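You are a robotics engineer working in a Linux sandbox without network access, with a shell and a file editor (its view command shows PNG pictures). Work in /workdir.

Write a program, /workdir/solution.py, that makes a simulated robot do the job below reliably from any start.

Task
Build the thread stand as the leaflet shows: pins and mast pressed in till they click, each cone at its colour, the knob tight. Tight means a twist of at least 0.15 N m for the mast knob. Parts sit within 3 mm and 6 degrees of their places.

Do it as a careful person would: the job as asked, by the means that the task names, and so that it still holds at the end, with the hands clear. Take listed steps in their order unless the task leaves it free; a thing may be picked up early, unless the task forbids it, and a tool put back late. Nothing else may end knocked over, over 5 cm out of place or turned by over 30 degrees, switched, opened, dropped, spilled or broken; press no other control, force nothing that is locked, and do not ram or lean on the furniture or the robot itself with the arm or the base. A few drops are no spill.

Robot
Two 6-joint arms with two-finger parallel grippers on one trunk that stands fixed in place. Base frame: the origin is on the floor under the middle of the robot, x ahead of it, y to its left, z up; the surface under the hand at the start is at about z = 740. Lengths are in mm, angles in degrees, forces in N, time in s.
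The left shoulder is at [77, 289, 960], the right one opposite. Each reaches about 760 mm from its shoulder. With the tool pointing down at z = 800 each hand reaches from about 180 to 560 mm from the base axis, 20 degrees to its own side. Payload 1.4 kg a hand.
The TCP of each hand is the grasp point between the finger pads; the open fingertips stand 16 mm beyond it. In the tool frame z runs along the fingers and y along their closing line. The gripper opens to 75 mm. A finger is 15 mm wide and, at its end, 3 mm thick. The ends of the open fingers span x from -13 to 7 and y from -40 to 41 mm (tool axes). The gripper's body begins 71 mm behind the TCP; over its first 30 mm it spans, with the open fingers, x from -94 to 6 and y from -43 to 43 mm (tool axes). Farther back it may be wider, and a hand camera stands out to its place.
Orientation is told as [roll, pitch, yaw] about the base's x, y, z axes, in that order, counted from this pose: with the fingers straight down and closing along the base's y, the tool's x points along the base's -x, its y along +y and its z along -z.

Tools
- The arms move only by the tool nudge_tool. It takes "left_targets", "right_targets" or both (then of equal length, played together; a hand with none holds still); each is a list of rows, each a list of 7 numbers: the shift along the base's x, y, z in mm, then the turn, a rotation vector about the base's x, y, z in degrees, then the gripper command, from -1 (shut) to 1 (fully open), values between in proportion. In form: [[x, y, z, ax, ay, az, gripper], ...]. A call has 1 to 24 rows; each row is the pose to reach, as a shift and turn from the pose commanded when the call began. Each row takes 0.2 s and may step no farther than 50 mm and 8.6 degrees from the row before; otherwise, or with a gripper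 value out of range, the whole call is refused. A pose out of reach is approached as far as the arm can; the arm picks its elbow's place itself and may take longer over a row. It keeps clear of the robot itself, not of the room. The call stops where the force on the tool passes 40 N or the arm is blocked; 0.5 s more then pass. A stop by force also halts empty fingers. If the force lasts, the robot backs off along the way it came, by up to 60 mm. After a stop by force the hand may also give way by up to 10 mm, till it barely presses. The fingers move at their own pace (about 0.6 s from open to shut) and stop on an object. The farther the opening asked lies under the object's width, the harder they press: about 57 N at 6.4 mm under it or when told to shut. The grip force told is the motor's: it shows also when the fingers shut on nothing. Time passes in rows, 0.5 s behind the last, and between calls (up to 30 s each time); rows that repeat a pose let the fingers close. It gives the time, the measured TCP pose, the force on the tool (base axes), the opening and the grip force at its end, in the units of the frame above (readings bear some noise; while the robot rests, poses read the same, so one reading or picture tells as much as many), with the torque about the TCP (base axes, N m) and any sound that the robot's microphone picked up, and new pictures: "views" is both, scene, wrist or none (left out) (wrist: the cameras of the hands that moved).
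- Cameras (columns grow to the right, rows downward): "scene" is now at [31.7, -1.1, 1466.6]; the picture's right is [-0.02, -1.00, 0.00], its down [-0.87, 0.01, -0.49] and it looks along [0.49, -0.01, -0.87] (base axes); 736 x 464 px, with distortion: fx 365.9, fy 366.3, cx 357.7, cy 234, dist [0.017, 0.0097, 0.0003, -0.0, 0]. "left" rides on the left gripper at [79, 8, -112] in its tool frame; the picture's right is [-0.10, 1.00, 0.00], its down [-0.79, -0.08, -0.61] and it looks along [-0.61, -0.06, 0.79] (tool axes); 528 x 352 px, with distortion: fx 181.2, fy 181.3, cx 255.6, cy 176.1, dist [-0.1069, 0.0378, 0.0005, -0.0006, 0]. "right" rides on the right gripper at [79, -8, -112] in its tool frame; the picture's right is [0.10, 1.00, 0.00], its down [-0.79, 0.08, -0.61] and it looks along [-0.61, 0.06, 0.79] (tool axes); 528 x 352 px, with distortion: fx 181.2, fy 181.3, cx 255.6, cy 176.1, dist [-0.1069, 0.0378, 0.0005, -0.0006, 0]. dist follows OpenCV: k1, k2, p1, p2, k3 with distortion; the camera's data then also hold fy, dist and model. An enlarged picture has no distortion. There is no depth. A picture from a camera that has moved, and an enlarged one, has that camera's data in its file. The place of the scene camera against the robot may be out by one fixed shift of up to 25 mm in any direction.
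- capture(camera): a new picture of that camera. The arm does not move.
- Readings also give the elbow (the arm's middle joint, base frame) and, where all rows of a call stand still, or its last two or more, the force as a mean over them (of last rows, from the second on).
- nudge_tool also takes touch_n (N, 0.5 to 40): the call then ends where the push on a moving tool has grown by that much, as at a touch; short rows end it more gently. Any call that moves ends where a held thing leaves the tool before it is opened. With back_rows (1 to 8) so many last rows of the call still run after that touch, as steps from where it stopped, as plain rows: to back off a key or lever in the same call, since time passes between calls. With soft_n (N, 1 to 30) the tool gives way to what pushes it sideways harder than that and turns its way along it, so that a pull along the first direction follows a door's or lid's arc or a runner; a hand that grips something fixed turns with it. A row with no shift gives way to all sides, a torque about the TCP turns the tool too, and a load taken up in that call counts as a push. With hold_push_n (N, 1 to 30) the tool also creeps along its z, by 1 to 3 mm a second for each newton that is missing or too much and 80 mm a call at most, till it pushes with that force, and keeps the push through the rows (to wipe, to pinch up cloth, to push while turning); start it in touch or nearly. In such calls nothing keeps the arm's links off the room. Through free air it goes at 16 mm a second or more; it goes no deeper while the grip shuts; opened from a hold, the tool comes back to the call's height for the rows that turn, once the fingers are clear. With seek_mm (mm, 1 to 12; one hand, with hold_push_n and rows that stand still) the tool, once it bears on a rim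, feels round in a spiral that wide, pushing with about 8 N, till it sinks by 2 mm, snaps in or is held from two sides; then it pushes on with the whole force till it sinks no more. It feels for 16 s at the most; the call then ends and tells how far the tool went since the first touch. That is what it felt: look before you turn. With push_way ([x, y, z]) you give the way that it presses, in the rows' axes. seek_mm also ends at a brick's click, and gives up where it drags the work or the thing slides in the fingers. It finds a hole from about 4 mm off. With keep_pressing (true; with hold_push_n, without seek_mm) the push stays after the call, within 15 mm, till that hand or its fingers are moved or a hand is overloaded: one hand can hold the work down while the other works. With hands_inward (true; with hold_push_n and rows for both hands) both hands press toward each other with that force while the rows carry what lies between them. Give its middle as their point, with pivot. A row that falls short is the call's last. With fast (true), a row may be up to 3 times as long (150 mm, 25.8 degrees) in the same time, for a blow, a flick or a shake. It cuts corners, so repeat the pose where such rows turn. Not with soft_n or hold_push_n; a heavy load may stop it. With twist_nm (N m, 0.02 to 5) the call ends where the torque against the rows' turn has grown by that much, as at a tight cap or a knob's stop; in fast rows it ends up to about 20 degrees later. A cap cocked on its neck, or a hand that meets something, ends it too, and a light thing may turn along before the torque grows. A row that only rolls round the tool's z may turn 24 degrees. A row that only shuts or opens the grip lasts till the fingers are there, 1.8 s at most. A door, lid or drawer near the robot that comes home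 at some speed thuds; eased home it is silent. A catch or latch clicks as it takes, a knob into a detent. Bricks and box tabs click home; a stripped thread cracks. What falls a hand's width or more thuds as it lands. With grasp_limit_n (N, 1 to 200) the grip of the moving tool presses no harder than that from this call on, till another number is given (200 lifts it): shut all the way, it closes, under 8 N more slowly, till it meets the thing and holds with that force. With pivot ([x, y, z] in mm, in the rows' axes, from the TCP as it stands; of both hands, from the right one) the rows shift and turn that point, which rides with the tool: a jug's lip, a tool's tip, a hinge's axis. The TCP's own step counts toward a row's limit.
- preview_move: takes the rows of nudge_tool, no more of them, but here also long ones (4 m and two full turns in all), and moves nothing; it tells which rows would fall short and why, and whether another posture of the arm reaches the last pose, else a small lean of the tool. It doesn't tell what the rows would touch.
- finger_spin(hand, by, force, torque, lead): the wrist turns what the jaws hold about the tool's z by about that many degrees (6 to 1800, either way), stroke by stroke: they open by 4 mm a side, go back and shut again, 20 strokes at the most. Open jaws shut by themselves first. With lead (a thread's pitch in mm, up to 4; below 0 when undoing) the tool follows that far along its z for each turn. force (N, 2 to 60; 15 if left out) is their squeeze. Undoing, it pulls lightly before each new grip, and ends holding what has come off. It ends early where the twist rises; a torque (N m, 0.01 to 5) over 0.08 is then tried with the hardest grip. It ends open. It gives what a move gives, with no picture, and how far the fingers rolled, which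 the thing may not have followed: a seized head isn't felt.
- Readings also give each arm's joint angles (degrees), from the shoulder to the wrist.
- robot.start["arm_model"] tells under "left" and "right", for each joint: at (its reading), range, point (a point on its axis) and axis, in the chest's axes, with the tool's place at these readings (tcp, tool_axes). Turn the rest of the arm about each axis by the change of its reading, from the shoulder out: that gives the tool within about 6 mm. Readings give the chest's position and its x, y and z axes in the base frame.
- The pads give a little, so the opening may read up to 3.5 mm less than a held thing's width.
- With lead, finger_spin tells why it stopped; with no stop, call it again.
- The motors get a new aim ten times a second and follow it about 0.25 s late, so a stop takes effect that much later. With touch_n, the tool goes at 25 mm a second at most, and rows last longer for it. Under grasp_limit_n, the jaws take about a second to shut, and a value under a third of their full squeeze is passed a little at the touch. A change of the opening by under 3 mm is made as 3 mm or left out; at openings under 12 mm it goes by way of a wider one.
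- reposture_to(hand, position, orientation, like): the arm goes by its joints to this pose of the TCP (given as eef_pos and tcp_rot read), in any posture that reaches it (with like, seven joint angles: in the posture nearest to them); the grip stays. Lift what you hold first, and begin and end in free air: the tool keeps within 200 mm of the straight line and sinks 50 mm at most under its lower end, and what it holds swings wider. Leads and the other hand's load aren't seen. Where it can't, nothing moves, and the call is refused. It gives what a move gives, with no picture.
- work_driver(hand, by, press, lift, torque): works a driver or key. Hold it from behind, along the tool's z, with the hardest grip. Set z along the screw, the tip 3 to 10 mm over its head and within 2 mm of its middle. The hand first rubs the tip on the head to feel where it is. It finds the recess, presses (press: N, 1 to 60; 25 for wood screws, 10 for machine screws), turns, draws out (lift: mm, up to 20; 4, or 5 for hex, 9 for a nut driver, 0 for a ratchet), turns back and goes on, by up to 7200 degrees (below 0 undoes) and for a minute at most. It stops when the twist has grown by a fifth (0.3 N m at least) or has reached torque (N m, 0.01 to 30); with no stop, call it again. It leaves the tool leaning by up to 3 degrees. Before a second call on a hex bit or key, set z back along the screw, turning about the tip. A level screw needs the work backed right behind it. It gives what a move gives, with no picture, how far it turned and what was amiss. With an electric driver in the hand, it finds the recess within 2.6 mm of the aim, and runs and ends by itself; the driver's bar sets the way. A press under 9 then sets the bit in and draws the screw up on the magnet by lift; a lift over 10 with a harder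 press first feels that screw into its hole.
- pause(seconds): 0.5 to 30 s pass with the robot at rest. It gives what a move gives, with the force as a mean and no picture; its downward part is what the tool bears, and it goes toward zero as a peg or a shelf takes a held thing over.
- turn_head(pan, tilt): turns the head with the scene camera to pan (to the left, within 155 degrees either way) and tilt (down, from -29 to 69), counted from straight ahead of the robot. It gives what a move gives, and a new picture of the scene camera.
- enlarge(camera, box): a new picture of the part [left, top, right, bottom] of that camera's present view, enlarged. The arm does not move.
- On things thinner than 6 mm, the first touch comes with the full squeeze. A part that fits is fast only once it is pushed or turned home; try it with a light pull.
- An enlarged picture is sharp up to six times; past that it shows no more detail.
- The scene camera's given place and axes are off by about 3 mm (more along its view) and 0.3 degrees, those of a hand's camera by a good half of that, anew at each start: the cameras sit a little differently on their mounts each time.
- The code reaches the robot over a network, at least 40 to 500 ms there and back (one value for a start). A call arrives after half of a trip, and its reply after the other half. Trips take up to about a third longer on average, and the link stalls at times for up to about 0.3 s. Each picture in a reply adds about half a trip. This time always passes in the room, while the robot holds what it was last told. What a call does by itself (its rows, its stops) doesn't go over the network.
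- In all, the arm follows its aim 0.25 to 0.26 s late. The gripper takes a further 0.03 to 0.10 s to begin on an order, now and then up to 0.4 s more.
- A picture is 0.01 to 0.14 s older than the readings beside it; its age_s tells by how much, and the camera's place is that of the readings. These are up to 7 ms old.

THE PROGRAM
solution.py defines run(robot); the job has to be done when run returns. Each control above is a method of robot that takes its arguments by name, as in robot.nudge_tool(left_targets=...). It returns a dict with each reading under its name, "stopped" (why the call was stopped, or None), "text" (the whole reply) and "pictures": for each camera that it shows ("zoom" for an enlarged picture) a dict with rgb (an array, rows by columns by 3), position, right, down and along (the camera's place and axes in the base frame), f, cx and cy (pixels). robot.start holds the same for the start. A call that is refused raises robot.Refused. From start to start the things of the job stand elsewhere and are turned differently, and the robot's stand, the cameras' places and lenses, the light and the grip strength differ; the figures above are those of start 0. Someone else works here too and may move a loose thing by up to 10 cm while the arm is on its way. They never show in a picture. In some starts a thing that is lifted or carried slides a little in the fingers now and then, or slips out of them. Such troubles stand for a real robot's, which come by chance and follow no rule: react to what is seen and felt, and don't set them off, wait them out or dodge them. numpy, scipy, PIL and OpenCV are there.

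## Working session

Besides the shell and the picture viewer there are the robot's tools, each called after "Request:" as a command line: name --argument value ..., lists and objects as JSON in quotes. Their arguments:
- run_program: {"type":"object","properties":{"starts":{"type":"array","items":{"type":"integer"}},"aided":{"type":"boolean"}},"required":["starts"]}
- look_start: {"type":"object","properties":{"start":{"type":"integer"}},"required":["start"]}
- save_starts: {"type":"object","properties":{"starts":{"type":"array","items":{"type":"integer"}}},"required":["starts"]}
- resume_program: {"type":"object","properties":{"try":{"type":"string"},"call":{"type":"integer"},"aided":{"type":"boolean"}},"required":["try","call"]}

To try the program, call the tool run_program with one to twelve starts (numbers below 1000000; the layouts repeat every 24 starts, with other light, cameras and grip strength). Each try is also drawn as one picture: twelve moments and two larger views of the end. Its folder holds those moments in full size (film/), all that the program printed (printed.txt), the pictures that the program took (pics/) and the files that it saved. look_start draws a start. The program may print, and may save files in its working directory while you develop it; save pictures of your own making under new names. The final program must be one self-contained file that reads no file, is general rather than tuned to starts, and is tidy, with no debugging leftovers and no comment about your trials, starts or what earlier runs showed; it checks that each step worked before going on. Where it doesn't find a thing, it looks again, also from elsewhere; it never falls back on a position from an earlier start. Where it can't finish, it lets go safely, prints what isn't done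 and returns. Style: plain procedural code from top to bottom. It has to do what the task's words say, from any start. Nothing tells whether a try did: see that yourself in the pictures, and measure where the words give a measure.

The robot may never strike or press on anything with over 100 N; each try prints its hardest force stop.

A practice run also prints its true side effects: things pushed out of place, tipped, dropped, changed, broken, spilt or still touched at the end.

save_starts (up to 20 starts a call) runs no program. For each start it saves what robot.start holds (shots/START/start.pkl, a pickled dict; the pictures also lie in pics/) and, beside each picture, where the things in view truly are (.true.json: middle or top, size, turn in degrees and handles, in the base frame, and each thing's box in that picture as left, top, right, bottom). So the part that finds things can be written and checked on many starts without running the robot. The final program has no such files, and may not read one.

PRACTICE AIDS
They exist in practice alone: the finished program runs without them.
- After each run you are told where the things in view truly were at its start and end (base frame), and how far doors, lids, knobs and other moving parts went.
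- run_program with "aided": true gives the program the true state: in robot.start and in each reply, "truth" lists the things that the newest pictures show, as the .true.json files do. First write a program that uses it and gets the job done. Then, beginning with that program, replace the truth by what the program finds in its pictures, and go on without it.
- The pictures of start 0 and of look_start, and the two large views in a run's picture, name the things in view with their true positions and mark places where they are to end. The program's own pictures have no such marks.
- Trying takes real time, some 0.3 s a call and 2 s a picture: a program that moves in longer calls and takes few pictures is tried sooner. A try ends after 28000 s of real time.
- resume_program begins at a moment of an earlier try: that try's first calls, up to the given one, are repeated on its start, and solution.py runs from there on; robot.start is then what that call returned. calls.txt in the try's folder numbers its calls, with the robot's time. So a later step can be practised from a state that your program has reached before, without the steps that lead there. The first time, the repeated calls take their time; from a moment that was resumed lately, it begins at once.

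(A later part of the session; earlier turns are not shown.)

```bash
cd /workdir/dev; cat src/50_base.py src/60_parts.py
```

```text
# ---------------------------------------------------------------- the base, and the hands' true places

COLOURS = {'yellow': (.85, .68, .12), 'green': (.2, .58, .28), 'red': (.75, .13, .13), 'blue': (.13, .3, .72)}
CREAM = np.array([.88, .84, .68])


def base_edges(colours=None):
    """The edges of the base and of the mat under it, from the top of the mast's hole."""
    edges = [box_edges(-55, 36, -158, 158, 0, 7, -GREY), box_edges(-5.3, 5.3, -7.3, 7.3, 0, 4, GREY),
             box_edges(-244.3, 104, -374, 374, MAT - DECK, 14, (.7, .3, 0))]
    for k, y in enumerate(PIN_HOLES):
        step = unit(CREAM - COLOURS[colours[k]]) * .6 if colours else (0, 0, 0)
        edges += [box_edges(-50.1, -33.1, y - 17, y + 17, .45, 5, step), ring_edge(np.array([0, y, 0]), 4.3, 8, GREY)]
    return np.vstack(edges)


def on_base(x=0., y=0., z=0.):
    return compose(S['base'], (np.array([x, y, z]), EYE3))


def plan_view(view, height, x_range, y_range, scale):
    """The view laid flat on a level: rows run along x, columns along y."""
    x, y = np.meshgrid(np.arange(*x_range, scale), np.arange(*y_range, scale), indexing='ij')
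    pixels = project(view, np.stack([x, y, 0 * x + height], -1)).astype(np.float32)
    return cv2.remap(view['image'], pixels[..., 0], pixels[..., 1], cv2.INTER_LINEAR)


def spot_base(view):
    """The rough pose of the base: a long pale board on a dark ground."""
    flat = plan_view(view, DECK, (150, 850), (-550, 550), 3.) @ GREY.astype(np.float32)
    x, y = np.meshgrid(np.arange(-40, 41) * 3., np.arange(-70, 71) * 3., indexing='ij')
    best = (-1, None)
    for yaw in np.arange(-24, 25, 3):
        u, v, _ = np.moveaxis(np.stack([x, y, 0 * x], -1) @ about_z(yaw), -1, 0)
        pattern = ((u > -58) & (u < 36) & (np.abs(v) < 158)).astype(np.float32)
        for hole in PIN_HOLES:
            pattern[(u > -50) & (u < -33) & (np.abs(v - hole) < 17)] = .5
        mask = ((u > -100) & (u < 80) & (np.abs(v) < 195)).astype(np.float32)
        match = np.nan_to_num(cv2.matchTemplate(flat, pattern, cv2.TM_CCOEFF_NORMED, mask=mask), posinf=0)
        _, score, _, (column, row) = cv2.minMaxLoc(match)
        if score > best[0]:
            best = (score, (np.array([150 + 3. * (row + 40), -550 + 3. * (column + 70), DECK]), about_z(yaw)))
    return best[1] if best[0] > .55 else None


def fit_base(views, spread, reaches, colours=None):
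    """Fits the base's place and turn, and the head camera's height and lean."""
    model, base, error = base_edges(colours), S['base'], S['head_error']
    shown = [model[in_view(view, placed(model, base)[:, :3])] for view in views]

    def outcome(x):
        return (base[0] + [x[0], x[1], 0], about_z(x[2]) @ base[1]), error + [0, 0, x[3], x[4], x[5], 0]

    def scenes(x):
        pose, head = outcome(x)
        return [(view, placed(edges, pose), displaced(camera_pose(view), head)) for view, edges in zip(views, shown)]

    x, _, share, _ = fit_edges(scenes, np.diag(np.square(spread)), reaches)
    S['base'], S['head_error'] = outcome(x)
    for view in views:
        view['pose'] = displaced(camera_pose(view), S['head_error'])
    return share


def colour_at(view, point):
    u, v = np.round(project(view, point)).astype(int)
    return view['image'][max(v - 2, 0):v + 3, max(u - 2, 0):u + 3].reshape(-1, 3).mean(0)


def read_labels(view):
    """The colour of the label before each pin hole."""
    seen = [unit(colour_at(view, on_base(-41.5, y)[0])) for y in PIN_HOLES]
    return max(itertools.permutations(COLOURS),
               key=lambda order: sum(colour @ unit(np.array(COLOURS[name])) for colour, name in zip(seen, order)))


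def find_base():
    for pan, tilt in ((-3, 57), (-3, 48), (15, 57), (-20, 57)):
        S['head'] = S['robot'].turn_head(pan=pan, tilt=tilt)['pictures']['scene']
        S['head_error'] = np.zeros(6)
        view = enlarged('scene')
        S['base'] = spot_base(view)
        if S['base'] is None:
            continue
        fit_base([view], (10, 10, 3, 15, .1, .1), (7, 5, 4, 3, 2, 2))
        near = close_up('scene', [on_base(x, y)[0] for x in (-60, 40) for y in (-160, 160)], 15)
        S['labels'] = read_labels(near)
        if fit_base([near, view], (5, 5, 1, 8, .25, .25), (6, 4, 3, 2, 1.5), S['labels']) > .6:
            S['marks'] = placed(base_edges(S['labels']), S['base'])
            S['fixed'] += [dict(kind='mat', pose=on_base(-70, 0, TABLE - DECK))]
            S['fixed'] += [dict(kind=kind, pose=on_base(-9.5, 0, MAT - DECK)) for kind in ('cleats', 'base')]
            return
    raise Trouble('the base is not to be seen')


def find_mount(hand, views):
    """Finds where a hand's camera truly sits, by the open fingers in one more picture added to the views."""
    arm = S[hand]
    picture = send(hand, [arm['command']], views='wrist')['pictures'][hand]
    arm['told_mount'] = compose(inverse(reading(hand)), camera_pose(picture))
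    gap = np.array([0, opening(hand) / 2, 0])
    edges = np.vstack([line_edge((start + gap) * side, (end + gap) * side, (0, out * side[1], 0), 1.5, GREY)
                       for start, end, out in FINGER_OUTLINE for side in ((1, 1, 1), (1, -1, 1))])
    views.append(close_up(hand, placed(edges, tool(hand))[:, :3], 8))
    shift, _, share, _ = fit_edges(lambda x: [(view, edges, shifted(arm['told_mount'], x)) for view in views],
                                   2.25 * EYE3, (12, 9, 6, 4, 2.5, 1.5))
    note('say', 'mount', hand, arm['told_mount'][0], shift, share)  #DEV
    arm['mount'] = shifted(arm['told_mount'], shift * (share > .5))


def rough_turn(view, edges, limit):
    """The turn of a hand camera, by up to limit, that lays the edges best on its picture."""
    soft = cv2.GaussianBlur(view['image'], (0, 0), 2)
    across, down = cv2.Sobel(soft, -1, 1, 0) / 8, cv2.Sobel(soft, -1, 0, 1) / 8
    corner = np.array(soft.shape[1::-1]) - 1
    swings = np.linspace(-limit, limit, 7 + 2 * int(.6 * limit))
    best = (-np.inf, None)
    for angles in itertools.product(swings, swings, np.linspace(-.4, .4, 5) * limit):
        step = np.r_[0, 0, 0, view['pose'][1] @ angles]
        pixels, normals = edge_normals(view, edges, displaced(view['pose'], step))
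        inside = ((pixels > 0) & (pixels < corner)).all(1)
        u, v = np.round(pixels[inside]).astype(int).T
        slopes = across[v, u] * normals[inside, :1] + down[v, u] * normals[inside, 1:]
        score = np.tanh((slopes * edges[inside, 9:]).sum(1) / .03).sum()
        if score > best[0]:
            best = (score, step)
    return best[1]


def marks_in(view):
    """The edges of the mat, the base and the steel parts that are fast in it, as far as a view shows them."""
    marks = [S['marks'][visible(view, S['marks'])]]
    for thing in S['parts']:
        if thing['kind'] in STEEL and thing.get('done'):
            edges = placed(outline(thing, view['pose'][0], 4.), thing['pose'])
            marks.append(edges[visible(view, edges, [thing])])
    return np.vstack(marks)


def fit_camera(view, pose, prior):
    """Fits the pose of a hand camera to the marks; returns its step, the information on it and the share that fits."""
    spread, start, reaches, needed = np.sqrt(np.trace(prior[3:, 3:])), np.zeros(6), (4, 2.5, 1.5), 25
    view['pose'] = pose
    if spread > 1:
        rough = S['marks'][in_view(view, S['marks'][:, :3])][::2] if spread > 3 else marks_in(view)
        start = rough_turn(view, rough, min(3 * spread, 15))
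        reaches, needed = (10, 8, 6, 4, 3, 2, 1.5), 120 if spread > 3 else 40
    view['pose'] = displaced(pose, start)
    edges = marks_in(view)
    step, told, share, count = fit_edges(lambda x: [(view, edges, displaced(pose, x))], prior, reaches, start)
    note('locate', view, edges, spread, step, share, count)  #DEV
    return step, told, share * (count >= needed)


def locate(hand, loaded=False):
    """Corrects a hand's errors by the marks in its camera's picture; returns the view.

    Where the marks are not near where they should be, or under a load, it allows for the arm's slack.
    """
    arm = S[hand]
    view = enlarged(hand)
    if arm['checked_at'] is not None:
        gone = difference(view['read'], arm['checked_at'])
        keep = np.r_[np.ones(15), np.full(6, .9 * np.exp(-length(gone[:3]) / 120 - length(gone[3:]) / 25))]
        arm['errors'] = arm['errors'] * keep
        arm['doubt'] = arm['doubt'] * np.outer(keep, keep) + np.diag((1 - keep ** 2) * ERROR_SPREAD ** 2)
    arm['checked_at'] = view['read']
    pose = compose(true_of(hand, view['read']), arm['mount'])
    _, slope = jacobian(lambda e: difference(compose(true_of(hand, view['read'], e), arm['mount']), pose),
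                        arm['errors'], .01)
    errors, best = arm['errors'], .5
    for doubt in (arm['doubt'], arm['doubt'] + np.diag(SLACK ** 2))[loaded:]:
        prior = slope @ doubt @ slope.T
        step, told, share = fit_camera(view, pose, prior)
        if share > best + .05:
            best, gain = share, doubt @ slope.T @ np.linalg.inv(prior)
            arm['errors'] = errors + gain @ step
            arm['doubt'] = doubt - gain @ (prior - np.linalg.inv(np.linalg.inv(prior) + told)) @ gain.T
        if share > .85:
            break
    view.update(pose=compose(true_of(hand, view['read']), arm['mount']), located=best > .5)
    note('located', view)  #DEV
    return view


def head_view(points, margin):
    """A close-up of the head camera, lined up with the marks of the base in it."""
    view = close_up('scene', points, margin)
    edges = S['marks'][visible(view, S['marks'])]
    shift, _, share, count = fit_edges(lambda x: [(view, edges, shifted(view['pose'], x))], np.diag([.5, .5, .01]), (4, 2.5, 1.5))
    note('say', 'head', shift, share, count)  #DEV
    view['pose'] = shifted(view['pose'], shift * (share > .6))
    return view

# ---------------------------------------------------------------- finding the parts

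# Hue, saturation and brightness, each from .. to, where the mat counts as a grey of .25.
TINTS = {
    'yellow': ((38, 62, .68, 1, .15, 9), (42, 62, .45, 1, .15, 9)), 'green': ((90, 150, .24, 1, .1, 9),),
    'red': ((-18, 13, .4, 1, .12, 9),), 'blue': ((200, 240, .24, 1, .12, 9),),
    'knob': ((12, 33, .66, 1, .22, 9), (8, 24, .8, 1, .1, 9), (12, 38, .66, 1, .6, 9),
             (12, 33, .6, 1, .6, 9), (12, 29, .5, 1, .4, 9)),
    'bar': ((138, 195, .11, .5, .1, 9),), 'disc': ((-40, 320, 0, .17, .37, .72),),
    'holder': ((-40, 320, 0, .27, .31, 9),), 'pin': ((-40, 320, 0, .62, .08, .75),),
    'mast': ((-40, 320, 0, .62, .08, .75),), 'rack': ((26, 46, .3, .75, .16, 9),),
    'block': ((26, 46, .3, .75, .16, 9),), 'leaflet': ((-40, 320, 0, .22, .42, 9),),
}

# The ways in which a thing can rest, as turns from upright.
STANDING, HEADSTAND = (0, 0, 0), (180, 0, 0)
RESTS = {
    'pin': (STANDING, (0, 90, 0)), 'disc': (STANDING,), 'holder': (STANDING, (0, 98.2, 0), HEADSTAND),
    'cone': (STANDING, (0, 95.3, 0)), 'mast': (STANDING, (0, 90, 0), (69.28, 69.28, 69.28)), 'bar': (STANDING,),
    'knob': (STANDING, HEADSTAND, (0, 90, 0)), 'rack': (STANDING,), 'block': (STANDING,),
    'leaflet': ((0, 30, 0),),
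}
STEEL = ('pin', 'mast')
FIXTURES = ('leaflet', 'rack', 'block')
PEDESTAL, SOCKET = 8., 12.
FAIR = .42  # the least share of a thing's outline that lies on edges where it truly is


def tint_of(thing):
    return thing.get('colour', thing['kind'])


def on_mat(points, margin=0.):
    x, y, _ = np.moveaxis((points - S['base'][0]) @ S['base'][1], -1, 0)
    return (np.abs(x + 70.15) < 174.15 - margin) & (np.abs(y) < 374 - margin)


def ground(points, width=0.):
    """The height of what a thing of that half width would rest on at points: the base, the mat or the table."""
    x, y, _ = np.moveaxis((points - S['base'][0]) @ S['base'][1], -1, 0)
    on_deck = (np.abs(x + 9.5) < 45.5) & (np.abs(y) < 158)
    return np.where(on_deck, DECK, np.where(on_mat(points, -width), MAT, TABLE))


def fixture(kind):
    return next(thing for thing in S['fixed'] if thing['kind'] == kind)


def resting_pose(kind, axes, spot):
    """The pose of a thing with its middle over a spot and its lowest point as high as that."""
    middle = axes[:, 2] * height_of(kind) / 2
    return spot - [middle[0], middle[1], (hull_points(kind) @ axes[2]).min()], axes


def is_upright(thing):
    return thing['pose'][1][2, 2] > .9


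def sample(image, view, points):
    pixels = project(view, points).astype(np.float32).reshape(-1, points.shape[-2], 2)
    values = [cv2.remap(image, pixels[k:k + 30000], None, cv2.INTER_LINEAR) for k in range(0, len(pixels), 30000)]
    return np.concatenate(values).reshape(points.shape[:-1] + image.shape[2:])


def balance(view):
    """Takes the mat's colour as this camera's grey."""
    spots = np.array([on_base(x, y, MAT - DECK)[0] for x in range(-230, 100, 15) for y in range(-360, 361, 15)])
    spots = spots[in_view(view, spots)]
    spots = spots[~hidden(view, spots)]
    if len(spots) > 60:
        S['grey'][view['camera']] = np.median(sample(view['image'], view, spots), 0)


def tint_map(view, tint):
    if 'hsv' not in view:
        view['even'] = (view['image'] * .25 / S['grey'][view['camera']]).astype(np.float32)
        view['hsv'] = cv2.cvtColor(view['even'], cv2.COLOR_RGB2HSV)
        view['hsv'][..., 0] = (view['hsv'][..., 0] + 40) % 360 - 40
    masks = [cv2.inRange(view['hsv'], np.float32(limits[::2]), np.float32(limits[1::2])) for limits in TINTS[tint]]
    return (np.max(masks, 0) > 0).astype(np.float32)


def silhouette(thing, eye, count):
    """Points round a thing as it shows from a place, the way out of it at each, and which lie on a cone's card."""
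    points = hull_of(thing)
    sight = unit(middle_of(thing) - eye)
    local = (points - eye) @ swing(-UP, sight)
    flat = -1000 * local[:, :2] / local[:, 2:]
    ring = cv2.convexHull(flat.astype(np.float32), returnPoints=False).ravel()
    ring = np.r_[ring, ring[0]]
    way = np.r_[0, np.cumsum(np.linalg.norm(np.diff(flat[ring], axis=0), axis=1))]
    at = np.interp((np.arange(count) + .5) / count * way[-1], way, np.arange(len(ring)))
    start, end = points[ring[at.astype(int)]], points[ring[at.astype(int) + 1]]
    rim = start + (at % 1)[:, None] * (end - start)
    out = np.cross(end - start, sight)
    out *= (np.sign(((rim - middle_of(thing)) * out).sum(1)) / np.linalg.norm(out, axis=1))[:, None]
    heights = (rim - thing['pose'][0]) @ thing['pose'][1][:, 2]
    return rim, out, (thing['kind'] == 'cone') & ((heights < 3) | (heights > 76.5))


def likeness(view, tinted, kind, rim, out, card, step):
    """How well each point of a silhouette fits: the thing's tint inside, and something else outside."""
    inner, outer = sample(tinted, view, rim - 1.3 * step * out), sample(tinted, view, rim + step * out)
    change = sample(view['even'], view, rim - step * out) - sample(view['even'], view, rim + step * out)
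    edge = np.minimum(np.linalg.norm(change, axis=-1) / .12, 1)
    if kind in STEEL:
        return inner * edge
    return np.where(card, edge * (1 - outer) * inner.mean(-1, keepdims=True) ** .5,
                    inner * (.2 + .5 * edge + .3 * (1 - outer)))


def ends_agree(view, thing):
    """Whether the end that a cone or the knob shows looks as it should: that tells which way it stands."""
    eye = (view['pose'][0] - thing['pose'][0]) @ thing['pose'][1]
    top, height = eye[2] > 0, height_of(thing['kind'])

    def ring(image, z, radius):
        return sample(image, view, placed(ring_edge(z * UP, radius, 12), thing['pose'])[:, :3]).mean()

    if thing['kind'] not in ('cone', 'knob') or abs(unit(eye)[2]) < .25:
        return 1.
    if thing['kind'] == 'knob':
        return float(top == (ring(view['image'], height * top, 1) > .75 * ring(view['image'], height * top, 5.5)))
    tinted = tint_map(view, tint_of(thing))
    shares = (ring(tinted, 75.5, 14), 1 - ring(tinted, height, 3)) if top else (1 - ring(tinted, 0, 18), 1 - ring(tinted, 0, 7))
    return float(np.minimum(1.6 * np.array(shares), 1).mean())


def evidence(view, thing):
    """How well a view bears a thing's pose out, from 0 to 1; None where too little of it shows."""
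    rim, out, card = silhouette(thing, view['pose'][0], 60)
    keep = in_view(view, rim, 3)
    keep[keep] = ~hidden(view, rim[keep] - 1.5 * out[keep], [thing])
    if keep.sum() < 16:
        return None
    step = max(1.2, 1.3 * length(middle_of(thing) - view['pose'][0]) / view['f'])
    tinted = tint_map(view, tint_of(thing))
    return float(likeness(view, tinted, thing['kind'], rim[keep], out[keep], card[keep], step).mean())


def fit_thing(thing, views, spread, reach, frame=None, plays=()):
    """Fits a thing's pose to views; plays are the covariances of the cameras' places, if these are not exact.

    The spread is that of its place and turn, in the room's axes or in a frame; reach is that of the search in mm.
    Returns the pose and the share of its outline that lies on edges.
    """
    kind, pose = thing['kind'], thing['pose']
    (middle, axes), axis = frame or (middle_of(thing), EYE3), pose[1][:, 2]
    scale = min(length(middle_of(thing) - view['pose'][0]) / view['f'] for view in views)

    def outcome(x):
        angles = axes @ x[3:6]
        turned = turn(angles - (angles @ axis) * axis * is_round(kind))
        return middle + axes @ x[:3] + turned @ (pose[0] - middle), turned @ pose[1]

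    def scenes(x):
        shifts = np.r_[x[6:], 0, 0, 0].reshape(-1, 3)
        return [(view, placed(edges, outcome(x)), shifted(view['pose'], shift))
                for view, edges, shift in zip(views, models, shifts)]

    prior = block_diag(np.diag(np.square(spread)), *plays)
    x, share = None, 0.
    for reaches in (np.geomspace(max(reach / scale, 2.5), 2.5, 5), (2.5, 1.5)):
        now = thing if x is None else dict(thing, pose=outcome(x))
        models = [outline(now, view['pose'][0], max(1.5, 2 * scale, size_of(kind) / 20)) for view in views]
        models = [edges[visible(view, placed(edges, now['pose']), [thing])] for view, edges in zip(views, models)]
        x, _, share, _ = fit_edges(scenes, prior, reaches, x)
    return outcome(x), share


def edge_scores(view, thing, slides):
    """How well a thing's outline lies on edges of a view, for each of many shifts."""
    edges = placed(outline(thing, view['pose'][0], max(2.5, size_of(thing['kind']) / 15)), thing['pose'])
    across = edge_normals(view, edges)[1] @ view['pose'][1][:, :2].T
    points = edges[:, :3] + slides[:, None]
    inner, outer = sample(view['image'], view, points - across), sample(view['image'], view, points + across)
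    contrast = np.linalg.norm(inner - outer, axis=-1) / (.04 + .1 * np.linalg.norm(inner + outer, axis=-1))
    shown = in_view(view, points) & (sample(view['blocked'], view, points) == 0)
    return np.where(shown, np.minimum(contrast, 1), .4).mean(1)


def refit(thing, views, plays, starts, slides, spread, frame=None):
    """Fits a thing that may be well off its pose, from the best of some starts with all of the slides.

    Takes the fit on as its pose if enough of its outline lies on edges of the first view; returns that share.
    """
    before, hull = thing['pose'], hull_of(thing)

    def drawback(poses):
        moved = hull_points(thing['kind'])[::3] @ poses[1].T + poses[0][..., None, :] - hull[::3]
        return .005 * np.linalg.norm(moved, axis=-1).mean(-1)

    trials = []
    for start in starts:
        scores = sum(weight * edge_scores(view, dict(thing, pose=start), slides) for view, weight in zip(views, (.75, .25)))
        scores -= drawback(shifted(start, slides))
        for _ in range(3):
            best = slides[scores.argmax()]
            trials.append((scores.max(), shifted(start, best)))
            scores[np.linalg.norm(slides - best, axis=1) < 3.5] = -1
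    fits = []
    for thing['pose'] in [before] + [pose for _, pose in sorted(trials, key=lambda trial: -trial[0])[:4]]:
        fits.append(fit_thing(thing, views, spread, 2.5, frame, plays))
    note('refit', fits, before)  #DEV
    thing['pose'] = max(fits, key=lambda fit: fit[1] - drawback(fit[0]))[0]
    share = fit_thing(thing, views[:1], (.4, .4, .4, .2, .2, .2), 0)[1]
    if share < FAIR:
        thing['pose'] = before
    return share


def resting_spread(thing, shift):
    turns = not (is_round(thing['kind']) and abs(thing['pose'][1][2, 2]) > .9)
    return np.array([shift, shift, .2, .3, .3, 60 * shift / size_of(thing['kind']) if turns else .1])


def unexplained(view, thing):
    """Marks the pixels that show neither the leaflet nor one of the other parts."""
    mask = np.ones(view['rgb'].shape[:2], np.float32)
    for known in standing_things([thing]):
        if known['kind'] in (*HOLDS, 'leaflet') and in_view(view, hull_of(known), -200).all():
            cv2.fillConvexPoly(mask, cv2.convexHull(project(view, hull_of(known)).round().astype(np.int32)), 0)
    return mask


def resting_axes(kind, rest):
    if kind == 'leaflet':
        yaws = np.arange(-24, 25, 2.)
    elif kind in FIXTURES or (kind != 'bar' and rest in (STANDING, HEADSTAND)):
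        yaws = [0.]
    else:
        yaws = np.arange(0, 180 if kind == 'bar' else 360, min(250 / size_of(kind), 15))
    return [S['base'][1] @ about_z(yaw) @ turn(rest) for yaw in yaws]


def sockets(kind):
    """Where the foot of a pin or of the mast can be while it stands: in its holder or in the base."""
    stand = fixture('rack' if kind == 'pin' else 'block')['pose']
    spots = [on_base(0, y, z)[0] for y in (PIN_HOLES if kind == 'pin' else (0,)) for z in (-SOCKET, 5 - SOCKET)]
    if stand is not None:
        spots += [stand[0] + y * stand[1][:, 1] for y in (np.arange(-75, 76) if kind == 'pin' else (0,))]
    return np.array(spots)


def candidates(view, thing, rests, lift):
    """The likeliest poses of a thing in a view, best first and well apart."""
    kind, eye = thing['kind'], view['pose'][0]
    pace = 7. if kind == 'leaflet' else 2.5
    free = unexplained(view, thing)
    tinted = tint_map(view, tint_of(thing)) * free
    blur = 1.2 * pace * view['f'] / length(S['base'][0] - eye)
    near = cv2.GaussianBlur(tinted, (0, 0), blur) + .2 * cv2.GaussianBlur(1 - free, (0, 0), blur)
    if kind in STEEL:
        detail = np.abs(view['even'] - cv2.GaussianBlur(view['even'], (0, 0), blur)).sum(2)
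        near *= cv2.GaussianBlur(detail, (0, 0), blur) > .03
    x, y = np.meshgrid(np.arange(-340, 300, pace), np.arange(-560, 560, pace))
    grid = np.stack([x.ravel(), y.ravel(), 0 * x.ravel()], 1) @ S['base'][1].T + S['base'][0]
    grid[:, 2] = TABLE if kind == 'leaflet' else ground(grid, .8 * SHAPES[kind][0][3]) + lift * on_mat(grid)
    found = []
    for rest in rests:
        spots = grid[grid[:, 2] == MAT] if kind in ('rack', 'block') else grid
        if kind in STEEL and rest == STANDING:
            spots = sockets(kind)
        else:
            middle = middle_of(dict(kind=kind, pose=resting_pose(kind, turn(rest), np.zeros(3))))
            spots = spots[sample(near, view, (spots + middle)[:, None])[:, 0] > .25]
        spots = spots[in_view(view, spots + [0, 0, 10])]
        cells = spots[:, 0] // 110 * 100 + spots[:, 1] // 110
        for cell in np.unique(cells):
            here = spots[cells == cell]
            for axes in resting_axes(kind, rest):
                rim, out, card = silhouette(dict(kind=kind, pose=resting_pose(kind, axes, here.mean(0))), eye, 36)
                rims = rim + (here - here.mean(0))[:, None]
                shown = sample(free, view, rims - pace * out)
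                scores = (likeness(view, tinted, kind, rims, out, card, .8 * pace) * shown).sum(1) / (.7 * shown + .3).sum(1)
                for _ in range(3 if kind == 'pin' else 1):
                    best = scores.argmax()
                    found.append((scores[best], rest, resting_pose(kind, axes, here[best])))
                    scores[np.linalg.norm(here - here[best], axis=1) < 20] = 0
    chosen = []
    for score, rest, pose in sorted(found, key=lambda entry: -entry[0]):
        if score > .3 and not any(rest == r and length(pose[0] - p[0]) < 15 for r, p in chosen):
            chosen.append((rest, pose))
    return [pose for _, pose in chosen[:6]]


def score_fit(view, thing, spread, reach):
    """Fits a thing to a view; returns how sure the find is, from 0 to about 1, and the share that lies on edges."""
    thing['pose'], share = fit_thing(thing, [view], spread, reach)
    return (evidence(view, thing) or 0) + .4 * (share - .8) - .4 * (1 - ends_agree(view, thing)), share


def search(view, thing, rests, lift):
    """Looks for a thing all over a view; returns how sure the find is.

    A part that fits badly as it would rest on a level may lean on the edge of something.
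    """
    kind, best = thing['kind'], (0., None)
    for thing['pose'] in candidates(view, thing, rests, lift):
        fixed = kind in FIXTURES or (kind in STEEL and is_upright(thing))
        play = 8. if kind == 'leaflet' else .6 if kind in STEEL and fixed else 3.
        score, share = score_fit(view, thing, resting_spread(thing, play), 1.4 * play + 1)
        found = [(score, thing['pose'])]
        if not fixed and .3 < score and share < .55:
            level = thing['pose']
            for step in ((0, 0, 0, 0, 0, 0), *(np.r_[0, 0, 4, way * np.cross(UP, level[1][:, 2])] for way in (-7, 7))):
                thing['pose'] = displaced(level, np.array(step, float))
                found.append((score_fit(view, thing, (3, 3, 3, 6, 6, 6), 6.)[0] - .08, thing['pose']))
        note('candidate', thing, found, share)  #DEV
        best = max([best] + [entry for entry in found if entry[0] > .5], key=lambda entry: entry[0])
    thing['pose'] = best[1]
    return best[0]
```

```bash
cd /workdir/dev; cat src/70_plan.py src/80_handling.py
```

```text
# ---------------------------------------------------------------- planning

# Points of the pads (x and z in the tool's axes), from their middle to the corners of their tip.
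PADS = ((-2.5, 2), (-2.5, 7), (-2.5, 11), (1.5, 12.7), (-6, 12.7))

# Where a thing may be taken: how far along its y, how high, from which side, and what that costs.
HOLDS = {
    'pin': ((0, 60, 0, 0), (0, 48, 0, .5), (0, 70, 0, .5)),
    'disc': ((0, 2.4, 0, 0),),
    'holder': ((0, 14, 0, 0), (0, 21, 0, 1)),
    'cone': ((0, 50, 0, 0), (0, 38, 0, 1), (0, 64, 0, .5)),
    'mast': tuple((0, z, yaw, cost) for z, cost in ((110, 0), (80, .5), (138, .5)) for yaw in (0, 90)),
    'bar': tuple((y, 4, 90, abs(y) / 40) for y in (-120, -90, -60, -30, 0)),
    'knob': ((0, 11.5, 0, 0),),
}
PAD_COSTS = {'disc': (0, 0, 0, 1.5, 1.5), 'holder': (0, 0, .7, 3, 3), 'bar': (0, 0, 1, 4, 4), 'knob': (0, 0, .5, 2, 2)}
LOW_THINGS = ('mat', 'cleats', 'base', 'disc')
SPARE = 7.
CORNERWISE = 24.
HOP = 6.
PIN_TOP = DECK - SOCKET + 82


@functools.cache
def grasps(kind):
    """All ways to hold a thing: the tool's poses in the thing's axes, the widths and the costs.

    A holder that lies may also be taken by its ends.
    """
    poses, widths, costs = [], [], []
    form, low, high, a, b = SHAPES[kind][kind in ('holder', 'knob')]
    tilts = np.arange(-60, 61, 5.) if kind in ('disc', 'bar') else np.r_[np.arange(-60, 60, 7.5), np.arange(60, 151, 15.)]
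    skews = (0, -CORNERWISE, CORNERWISE) if kind == 'bar' else (0,)
    for (y, z, yaw, cost), tilt, skew in itertools.product(HOLDS[kind], tilts, skews):
        for (x, depth), extra in zip(PADS, PAD_COSTS.get(kind, (0, .7, 2, 5, 5))):
            axes = turn([0, skew, 0]) @ leaning(yaw, tilt)
            poses.append(([0, y, z] - axes @ [x, 0, depth], axes))
            widths.append(2 * (np.interp(z - 8, (low, high), (a, b)) if form == 'round' else a if yaw else b))
            costs.append(cost + extra + 8 * bool(skew))
    for side, (x, depth) in itertools.product((-90, 90), PADS[:3]) if kind == 'holder' else ():
        axes = turn([side, 0, 0])
        poses.append((height_of(kind) / 2 * UP - axes @ [x, 0, depth], axes))
        widths.append(height_of(kind))
        costs.append(2 + depth / 10)
    return stacked(poses), np.array(widths), np.array(costs)


def twins(kind, pose):
    """The poses that look like a pose."""
    turns = np.array([about_z(yaw) for yaw in range(0, 360, 15 if is_round(kind) else 180)])
    return compose(pose, (np.zeros((len(turns), 3)), turns))


def way_out(thing, pose):
    """How far a thing has to be lifted from a pose till it is free."""
    holes = np.array([on_base(0, y)[0] for y in PIN_HOLES])
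    if thing['kind'] in STEEL and pose[1][2, 2] > .9:
        return SOCKET if ground(pose[0]) == DECK else 23.
    if np.linalg.norm((holes - pose[0])[:, :2], axis=1).min() < 8:
        return PIN_TOP - pose[0][2]
    return max(0., on_base(0, 0, height_of('mast') - SOCKET)[0][2] - pose[0][2]) if pose[0][2] > PIN_TOP else 0.


def grasp_costs(hand, thing, pose, drop=0.):
    """What each grasp costs with the thing at a pose, and the tool's pose for it."""
    poses, widths, _ = grasps(thing['kind'])
    places, axes = twins(thing['kind'], pose)
    tools = compose((places[:, None], axes[:, None]), poses)
    costs = np.full(tools[0].shape[:2], np.inf)
    margin = reach_margin(hand, tools)
    able = (margin > 0) & (tools[1][..., 2, 2] < -.2) & (np.abs(tools[1][..., 2, 1]) < .55)
    able &= compose(tools, ((-2, 0, 15), EYE3))[0][..., 2] + drop > ground(pose[0], 20) - 12 * (ground(pose[0]) < DECK)
    chosen = tools[0][able], tools[1][able]
    if able.any():
        margin = np.minimum(margin[able], reach_margin(hand, raised(chosen, way_out(thing, pose) + 15)))
        points, radii = arm_points(hand, chosen, np.broadcast_to(widths + 2 * SPARE, able.shape)[able])
        points[..., 2] += drop
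        others = standing_things([thing])
        wary = radii + np.minimum(np.linalg.norm(points[0] - points[0, 0], axis=1) / 15, 6) * (radii > 0)
        floor = np.minimum((points[..., 2] - wary).min(1) - TABLE, 10)
        floor = np.minimum(floor, gaps(points, wary, [t for t in others if t['kind'] in LOW_THINGS], 10.))
        able[able] = keep = (floor > -.3) & (margin > 0)
        points, floor, margin = points[keep], floor[keep], margin[keep]
    if able.any():
        gap = gaps(points, radii, [t for t in others if t['kind'] not in LOW_THINGS], 25.)
        own = gaps(points, radii, [dict(thing, pose=raised(pose, drop))], 4.)
        angles = joints_for(hand, (tools[0][able], tools[1][able]))[0]
        steep = np.degrees(np.arccos(-tools[1][able][:, 2, 2]))
        cost = 5 * np.exp(-margin / 10) + 3 * np.exp(-floor / 1.5) + 12 * np.exp(-gap / 4) + 2 * np.exp(-gap / 12)
        cost += ((angles[:, 4] - 90) / 50) ** 2 + (angles[:, 5] / 100) ** 2 + ((steep - 25) / 35) ** 2
        cost += (np.maximum(angles[:, 0], 0) / 62) ** 4
        costs[able] = np.where((gap > 0) & (own > 2), cost, np.inf)
    best, each = costs.argmin(0), np.arange(len(widths))
    return costs[best, each], (tools[0][best, each], tools[1][best, each])


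def free_places(thing, lying):
    """Places where a thing can be put down, to be taken anew or by the other hand."""
    kind, others = thing['kind'], standing_things([thing])
    if kind in STEEL and not lying:
        holes = [on_base(0, y, 4 - SOCKET) for y in PIN_HOLES * (kind == 'pin')]
        return [hole for hole in holes if not any(length(hole[0] - t['pose'][0]) < 15 for t in others)]
    spots = np.array([on_base(x, y, MAT - DECK)[0] for x in range(-220, 1, 12) for y in range(-216, 217, 12)])
    far = np.max([np.linalg.norm((spots - shoulder(hand))[:, :2], axis=1) for hand in HANDS], 0)
    places = []
    for yaw in range(0, 360, 30) if lying else (0,):
        axes = S['base'][1] @ about_z(yaw) @ turn(RESTS[kind][lying])
        hulls = hull_of(dict(kind=kind, pose=resting_pose(kind, axes, np.zeros(3)))) + spots[:, None]
        room = gaps(hulls, np.zeros(hulls.shape[1]), [t for t in others if t['kind'] != 'mat'], 45.)
        worth = np.where((room > 12) & on_mat(hulls, 25 if lying else 8).all(1), room - far / 10, -np.inf)
        for _ in range(2 if lying else 4):
            if np.isfinite(worth.max()):
                best = spots[worth.argmax()]
                places.append(resting_pose(kind, axes, best))
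                worth[np.linalg.norm(spots - best, axis=1) < 90] = -np.inf
    return places


def plan(thing, goal, limit=np.inf):
    """The first move of the cheapest way to bring a thing to its goal, if that costs less than the limit."""
    kind = thing['kind']
    _, widths, extras = grasps(kind)
    places = [thing['pose'], goal]
    tables = [[grasp_costs(hand, thing, thing['pose']) for hand in HANDS],
              [grasp_costs(hand, thing, goal, {'disc': 8., 'holder': 4.}.get(kind, 0.)) for hand in HANDS]]
    best = None
    for stage in range(2 + (kind not in ('disc', 'bar'))):
        least = sum(min(costs.min() for costs, _ in table) for table in tables[:2])
        if least + (HOP, 2 * HOP + 3, 2 * HOP + 6)[stage] >= limit:
            break
        for place in free_places(thing, stage == 2) if stage else ():
            places.append(place)
            tables.append([grasp_costs(hand, thing, place) for hand in HANDS])
        costs = np.array([[costs + extras / 2 for costs, _ in table] for table in tables])
        moves = costs[:, None] + costs + HOP
        rest = np.where(np.arange(len(places)) == 1, 0, np.inf)
        for _ in range(3):
            rest = np.minimum(rest, (moves.min((2, 3)) + rest).min(1))
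        totals = moves[0] + rest[:, None, None]
        to, side, k = np.unravel_index(totals.argmin(), totals.shape)
        if totals.min() < limit:
            limit = totals.min()
            take, give = ((tables[at][side][1][0][k], tables[at][side][1][1][k]) for at in (0, to))
            best = dict(cost=limit, thing=thing, hand=HANDS[side], width=widths[k], take=take, give=give,
                        place=places[to], last=to == 1, **{'from': thing['pose']})
    return best


# ---------------------------------------------------------------- taking and putting

SQUEEZE = {'pin': 200, 'mast': 200, 'bar': 30, 'disc': 8, 'holder': 15, 'cone': 15, 'knob': 20}
AIM = {'pin': .9, 'mast': .7, 'bar': .8, 'knob': .6}
STIFFNESS = np.array([300., 430., 260., 20., 20., 20.])  # of the joints, in N m a radian


def within_reach(hand, pose, pull=0.):
    """The pose drawn toward the shoulder by pull; to be in reach it is drawn further or tilted outward."""
    inward = unit((shoulder(hand) - pose[0]) * [1, 1, 0])
    pulls, tilts = (grid.ravel() for grid in np.meshgrid(np.arange(0, 200, 2.), np.arange(21)))
    turns = np.array([turn(2 * k * np.cross(UP, inward)) for k in range(21)])
    poses = pose[0] + (pull + pulls[:, None]) * inward, turns[tilts] @ pose[1]
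    best = np.argmin(pulls + 4 * tilts - 100 * np.minimum(reach_margin(hand, poses), 0))
    return poses[0][best], poses[1][best]


def route(hand, corners):
    """Poses from corner to corner, along straight lines of the joints."""
    path = corners[:1]
    for start, end in zip(corners, corners[1:]):
        a, b, step = joints_for(hand, start)[0], joints_for(hand, end)[0], difference(end, start)
        count = 1 + int(max(length(step[:3]) / 32, length(step[3:]) / 6, np.abs(b - a).max() / 9))
        path += [true_of(hand, forward(hand, a + (b - a) * (k + 1) / count)) for k in range(count)]
    return path


def travel(hand, goal):
    """Goes to a pose in free air by the lowest way that keeps the arm and its load clear of things."""
    start, held, best = tool(hand), S[hand]['holds'], (-np.inf, None)
    for level, pull in ((885, 0), (930, 0), (930, 60), (970, 0), (970, 70), (1020, 0), (1020, 90), (1070, 40),
                        (1070, 140), (1120, 80)):
        vias = [within_reach(hand, raised(end, level - end[0][2]), pull) for end in (start, goal) if level > end[0][2]]
        path = route(hand, [start, *vias, goal])
        poses = stacked(path)
        points, radii = arm_points(hand, poses, max(opening(hand), 37.5 * (S[hand]['grip'] + 1)))
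        if held is not None:
            load = hull_of(dict(held, pose=held['in_hand'])) @ np.swapaxes(poses[1], 1, 2) + poses[0][:, None]
            points, radii = np.concatenate([points, load], 1), np.r_[radii, np.zeros(load.shape[1])]
        gap = np.minimum(gaps(points, radii, standing_things(), 30.), (points[..., 2] - radii).min(1) - TABLE)
        needed = [gap[k] - 2 + .2 * np.linalg.norm(poses[0] - poses[0][k], axis=1) for k in (0, -1)]
        slack = (gap - np.minimum(np.minimum(*needed), 25)).min()
        if slack > best[0] + 1:
            best = (slack, path[1:])
        if slack >= 0:
            break
    note('travel', hand, level, pull, best[0], len(best[1]))  #DEV
    stopped = move(hand, *best[1], rest=2)
    if stopped:
        raise Trouble(f'the {hand} hand was stopped on its way: {stopped}')
    anchor(hand)


def park(hand):
    """Takes a hand to its side, out of the head camera's sight and of the other hand's way."""
    pose = np.array([215., -515. * side_of(hand), 1005.]), leaning(-50 * side_of(hand), 0)
    if length(tool(hand)[0] - pose[0]) > 40:
        travel(hand, pose)


def calibrate(hand):
    """Looks at the base in three postures, to learn the errors of an arm's readings."""
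    fingers = []
    for x, y, z, yaw, tilt in ((-170, -50, 200, 0, 15), (-130, 10, 140, -25, 30), (-120, -110, 130, 25, 35)):
        place = on_base(x, y * side_of(hand), z)[0]
        travel(hand, within_reach(hand, (place, leaning(heading(place - shoulder(hand)) + yaw * side_of(hand), tilt))))
        find_mount(hand, fingers)
        view = locate(hand)
        if hand not in S['grey'] and view['located']:
            balance(view)
    if hand not in S['grey']:
        raise Trouble(f'the {hand} camera does not find the base')
    park(hand)


def lower(hand, goal, point=(0, 0, 0), touch=9.):
    """Takes a point of the tool gently down as for a pose; returns how much is left, and whether it touched."""
    goal = shifted(tool(hand), miss_of(hand, goal, point))
    for _ in range(4):
        before = tool(hand)[0][2]
        stopped = move(hand, goal, shift=5., touch_n=touch)
        left = -miss_of(hand, goal, point)[2]
        if not stopped or left < 1.5 or before - tool(hand)[0][2] < 1.5:
            break
    return left, bool(stopped)


def holds_something(hand):
    thing = S[hand]['holds']
    return thing is not None and thing['width'] - 6 < opening(hand) < thing['width'] + 5


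def check_hold(hand):
    if not holds_something(hand):
        raise Trouble(f'the {S[hand]["holds"]["kind"]} is not between the fingers')


def measure_held(hand):
    """Finds how a thing lies in the fingers now."""
    check_hold(hand)
    thing = S[hand]['holds']
    thing['pose'] = held_pose(hand)
    hull = hull_of(thing)
    view = close_up(hand, hull[np.linalg.norm(hull - thing['pose'][0], axis=1) < 95], 12)
    pose, share = fit_thing(thing, [view], (2, 1, 2, .7, 4, .7), 4., tool(hand))
    note('held', hand, thing, view, pose, share)  #DEV
    if share > .4:
        thing['in_hand'] = compose(inverse(tool(hand)), pose)


def height_over(thing, pose):
    """How far the tool has to rise from a grasp till its fingers are well above the thing."""
    lowest = (np.vstack(finger_points(0)) @ pose[1][2]).min() + pose[0][2]
    return max(hull_of(thing)[:, 2].max() - lowest + 10, 28.)


def sight(hand, thing):
    """Makes a thing's pose exact in a close-up of a hand's camera."""
    locate(hand)
    view = close_up(hand, hull_of(thing), 14)
    lean = 2. if thing['kind'] in STEEL or not is_upright(thing) else .5
    pose, share = fit_thing(thing, [view, thing['view']], (3, 3, 1.5, lean, lean, 3), 4.)
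    note('take', hand, thing, view, pose, share, 0)  #DEV
    if share < .4:
        raise Trouble(f'the {thing["kind"]} is not where it was')
    thing['pose'] = pose


def take(step):
    """Takes a thing as planned and lifts it free."""
    hand, thing = step['hand'], step['thing']
    kind, planned = thing['kind'], compose(inverse(step['take']), thing['pose'])
    rise = height_over(thing, step['take'])
    S[hand]['grip'] = grip_for(step['width'] + 2 * SPARE)
    travel(hand, within_reach(hand, raised(step['take'], rise)))
    sight(hand, thing)
    grasp = compose(thing['pose'], inverse(planned))
    settle(hand, within_reach(hand, raised(grasp, rise - 5)), 2.)
    left, touched = lower(hand, grasp)
    if left > 5:
        raise Trouble(f'the fingers met something above the {kind}')
    settle(hand, raised(grasp, left + 1.5) if touched else grasp, 1.2)
    set_opening(hand, 0, grasp_limit_n=SQUEEZE[kind])
    slip = difference(compose(inverse(tool(hand)), thing['pose']), planned) * [1, 0, 1, 0, 1, 0]
    thing.update(in_hand=displaced(planned, slip), width=step['width'])
    S[hand]['holds'] = thing
    note('state', hand, 'shut', grasp)  #DEV
    check_hold(hand)
    stopped = move(hand, raised(tool(hand), way_out(thing, thing['pose']) + 4), shift=8., rest=0)
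    if stopped or move(hand, within_reach(hand, raised(tool(hand), 22)), shift=15., rest=0):
        raise Trouble(f'the {kind} did not come up with the fingers')


def release(hand):
    """Opens the fingers and takes them up."""
    thing = S[hand]['holds']
    set_opening(hand, min(opening(hand), thing['width'] + 5) + 2 * SPARE - 1, grasp_limit_n=200)
    S[hand]['holds'] = None
    now = tool(hand)
    rise = height_over(thing, now) + (0 if thing['kind'] in STEEL else way_out(thing, thing['pose']) / 2)
    move(hand, *[within_reach(hand, raised(now, share * rise)) for share in (.3, .6, 1)], shift=16., rest=0)


def press(hand, seat):
    """Pushes a held pin or mast down from its seat's pose, harder and harder, till it clicks.

    The soft joints give way to the push, so each is commanded further by as much as it will give.
    """
    angles = joints_for(hand, seat)[0]
    give = np.degrees(np.degrees(-joint_slopes(hand, angles, S[hand]['holds']['in_hand'][0])[2]) / 1000 / STIFFNESS)
    for force in range(2, 60, 6):
        stopped = 'snap' in S['heard'] or drive(hand, [angles + force * give], rest=2)['stopped']
        note('press', hand, force, seat, give)  #DEV
        if stopped:
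            break
    drive(hand, [angles + 3 * give], rest=2)
    note('press', hand, 'eased', seat, give)  #DEV
    return 'snap' in S['heard']


def feel_in(hand, goal):
    """Feels round for the hole under the held thing; returns how far above a pose the hand ended."""
    way = reading(hand)[1] @ tool(hand)[1].T @ -UP
    send(hand, [S[hand]['command']] * 3, hold_push_n=8, seek_mm=4, push_way=[float(v) for v in way])
    note('state', hand, 'sought', goal)  #DEV
    return -miss_of(hand, goal, S[hand]['holds']['in_hand'][0])[2]


def dip(hand, mouth):
    """Lines the held thing up over its hole or pin and dips it in; returns whether it went in.

    The shoulder dips it alone, as the other joints would stick and jerk.
    """
    kind, foot = S[hand]['holds']['kind'], S[hand]['holds']['in_hand'][0]
    way = joint_slopes(hand, read_angles(hand), foot)[:, 1]
    along = way / way[2]
    settle(hand, shifted(mouth, 3.5 * along), AIM.get(kind, 1.3), foot, along)
    command, depth = joints(hand, S[hand]['command'])[0], 4.5 - miss_of(hand, mouth, foot)[2]
    ahead = command[1] - read_angles(hand)[1]
    steps = np.linspace(.4, 1, 3) * (JOINT_PLAY[1] - ahead - depth / way[2])
    drive(hand, [command + [0, step, 0, 0, 0, 0] for step in steps], touch_n=6.)
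    miss = miss_of(hand, mouth, foot)
    note('say', 'dip', miss, S['reading'][hand + '_force'])  #DEV
    return miss[2] > 1.4 and (kind != 'knob' or length(miss[:2]) < 1.8)


def set_down(hand, goal, entry, last):
    """Lowers the held thing, over its pin or into its hole if it has one; returns whether it got there."""
    kind, foot = S[hand]['holds']['kind'], S[hand]['holds']['in_hand'][0]
    S['heard'] = ''
    if not entry:
        settle(hand, raised(goal, 5), 1.5, foot)
    elif not dip(hand, raised(goal, entry)) and (kind not in STEEL or feel_in(hand, goal) > entry - 4):
        return False
    if kind in STEEL and entry:
        left, _ = lower(hand, raised(goal, 2), foot, 6.)
        note('state', hand, 'entered', goal)  #DEV
        return (left < 6 or feel_in(hand, goal) < 8) and (not last or press(hand, goal))
    if kind in ('bar', 'knob') and last:
        left, _ = lower(hand, raised(goal, -1), foot, 6.)
        note('state', hand, 'lowered', goal)  #DEV
        return left < 2.3 or (kind == 'bar' and feel_in(hand, goal) < 1)
    lowest = (np.vstack(finger_points(opening(hand))) @ goal[1][2]).min() + goal[0][2]
    floor = compose(goal, (foot, EYE3))[0][2] if last and kind in ('disc', 'holder') else -np.inf
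    left, _ = lower(hand, raised(goal, max(0., floor + 1.5 - lowest)), foot)
    note('state', hand, 'lowered', goal)  #DEV
    return left < 8


def put(step):
    """Brings the held thing to its place and lets it go."""
    hand, thing = step['hand'], step['thing']
    target = compose(compose(step['give'], inverse(step['take'])), step['from'])
    entry = way_out(thing, step['place'])

    def aim(height):
        return raised(compose(target, inverse(thing['in_hand'])), height)

    travel(hand, within_reach(hand, aim(entry + 22)))
    locate(hand)
    measure_held(hand)
    for _ in range(8 if thing['kind'] == 'knob' else 4):
        if move(hand, aim(entry + 7), shift=8., rest=2):
            raise Trouble(f'the {thing["kind"]} met something or slipped')
        locate(hand)
        measure_held(hand)
        if set_down(hand, aim(0), entry, step['last']):
            check_hold(hand)
            note('look', hand, thing)  #DEV
            thing.update(pose=target, fast='snap' in S['heard'])
            release(hand)
            return
        move(hand, raised(tool(hand), aim(entry + 10)[0][2] - tool(hand)[0][2]), shift=8.)
    raise Trouble(f'the {thing["kind"]} does not go into its place')
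```

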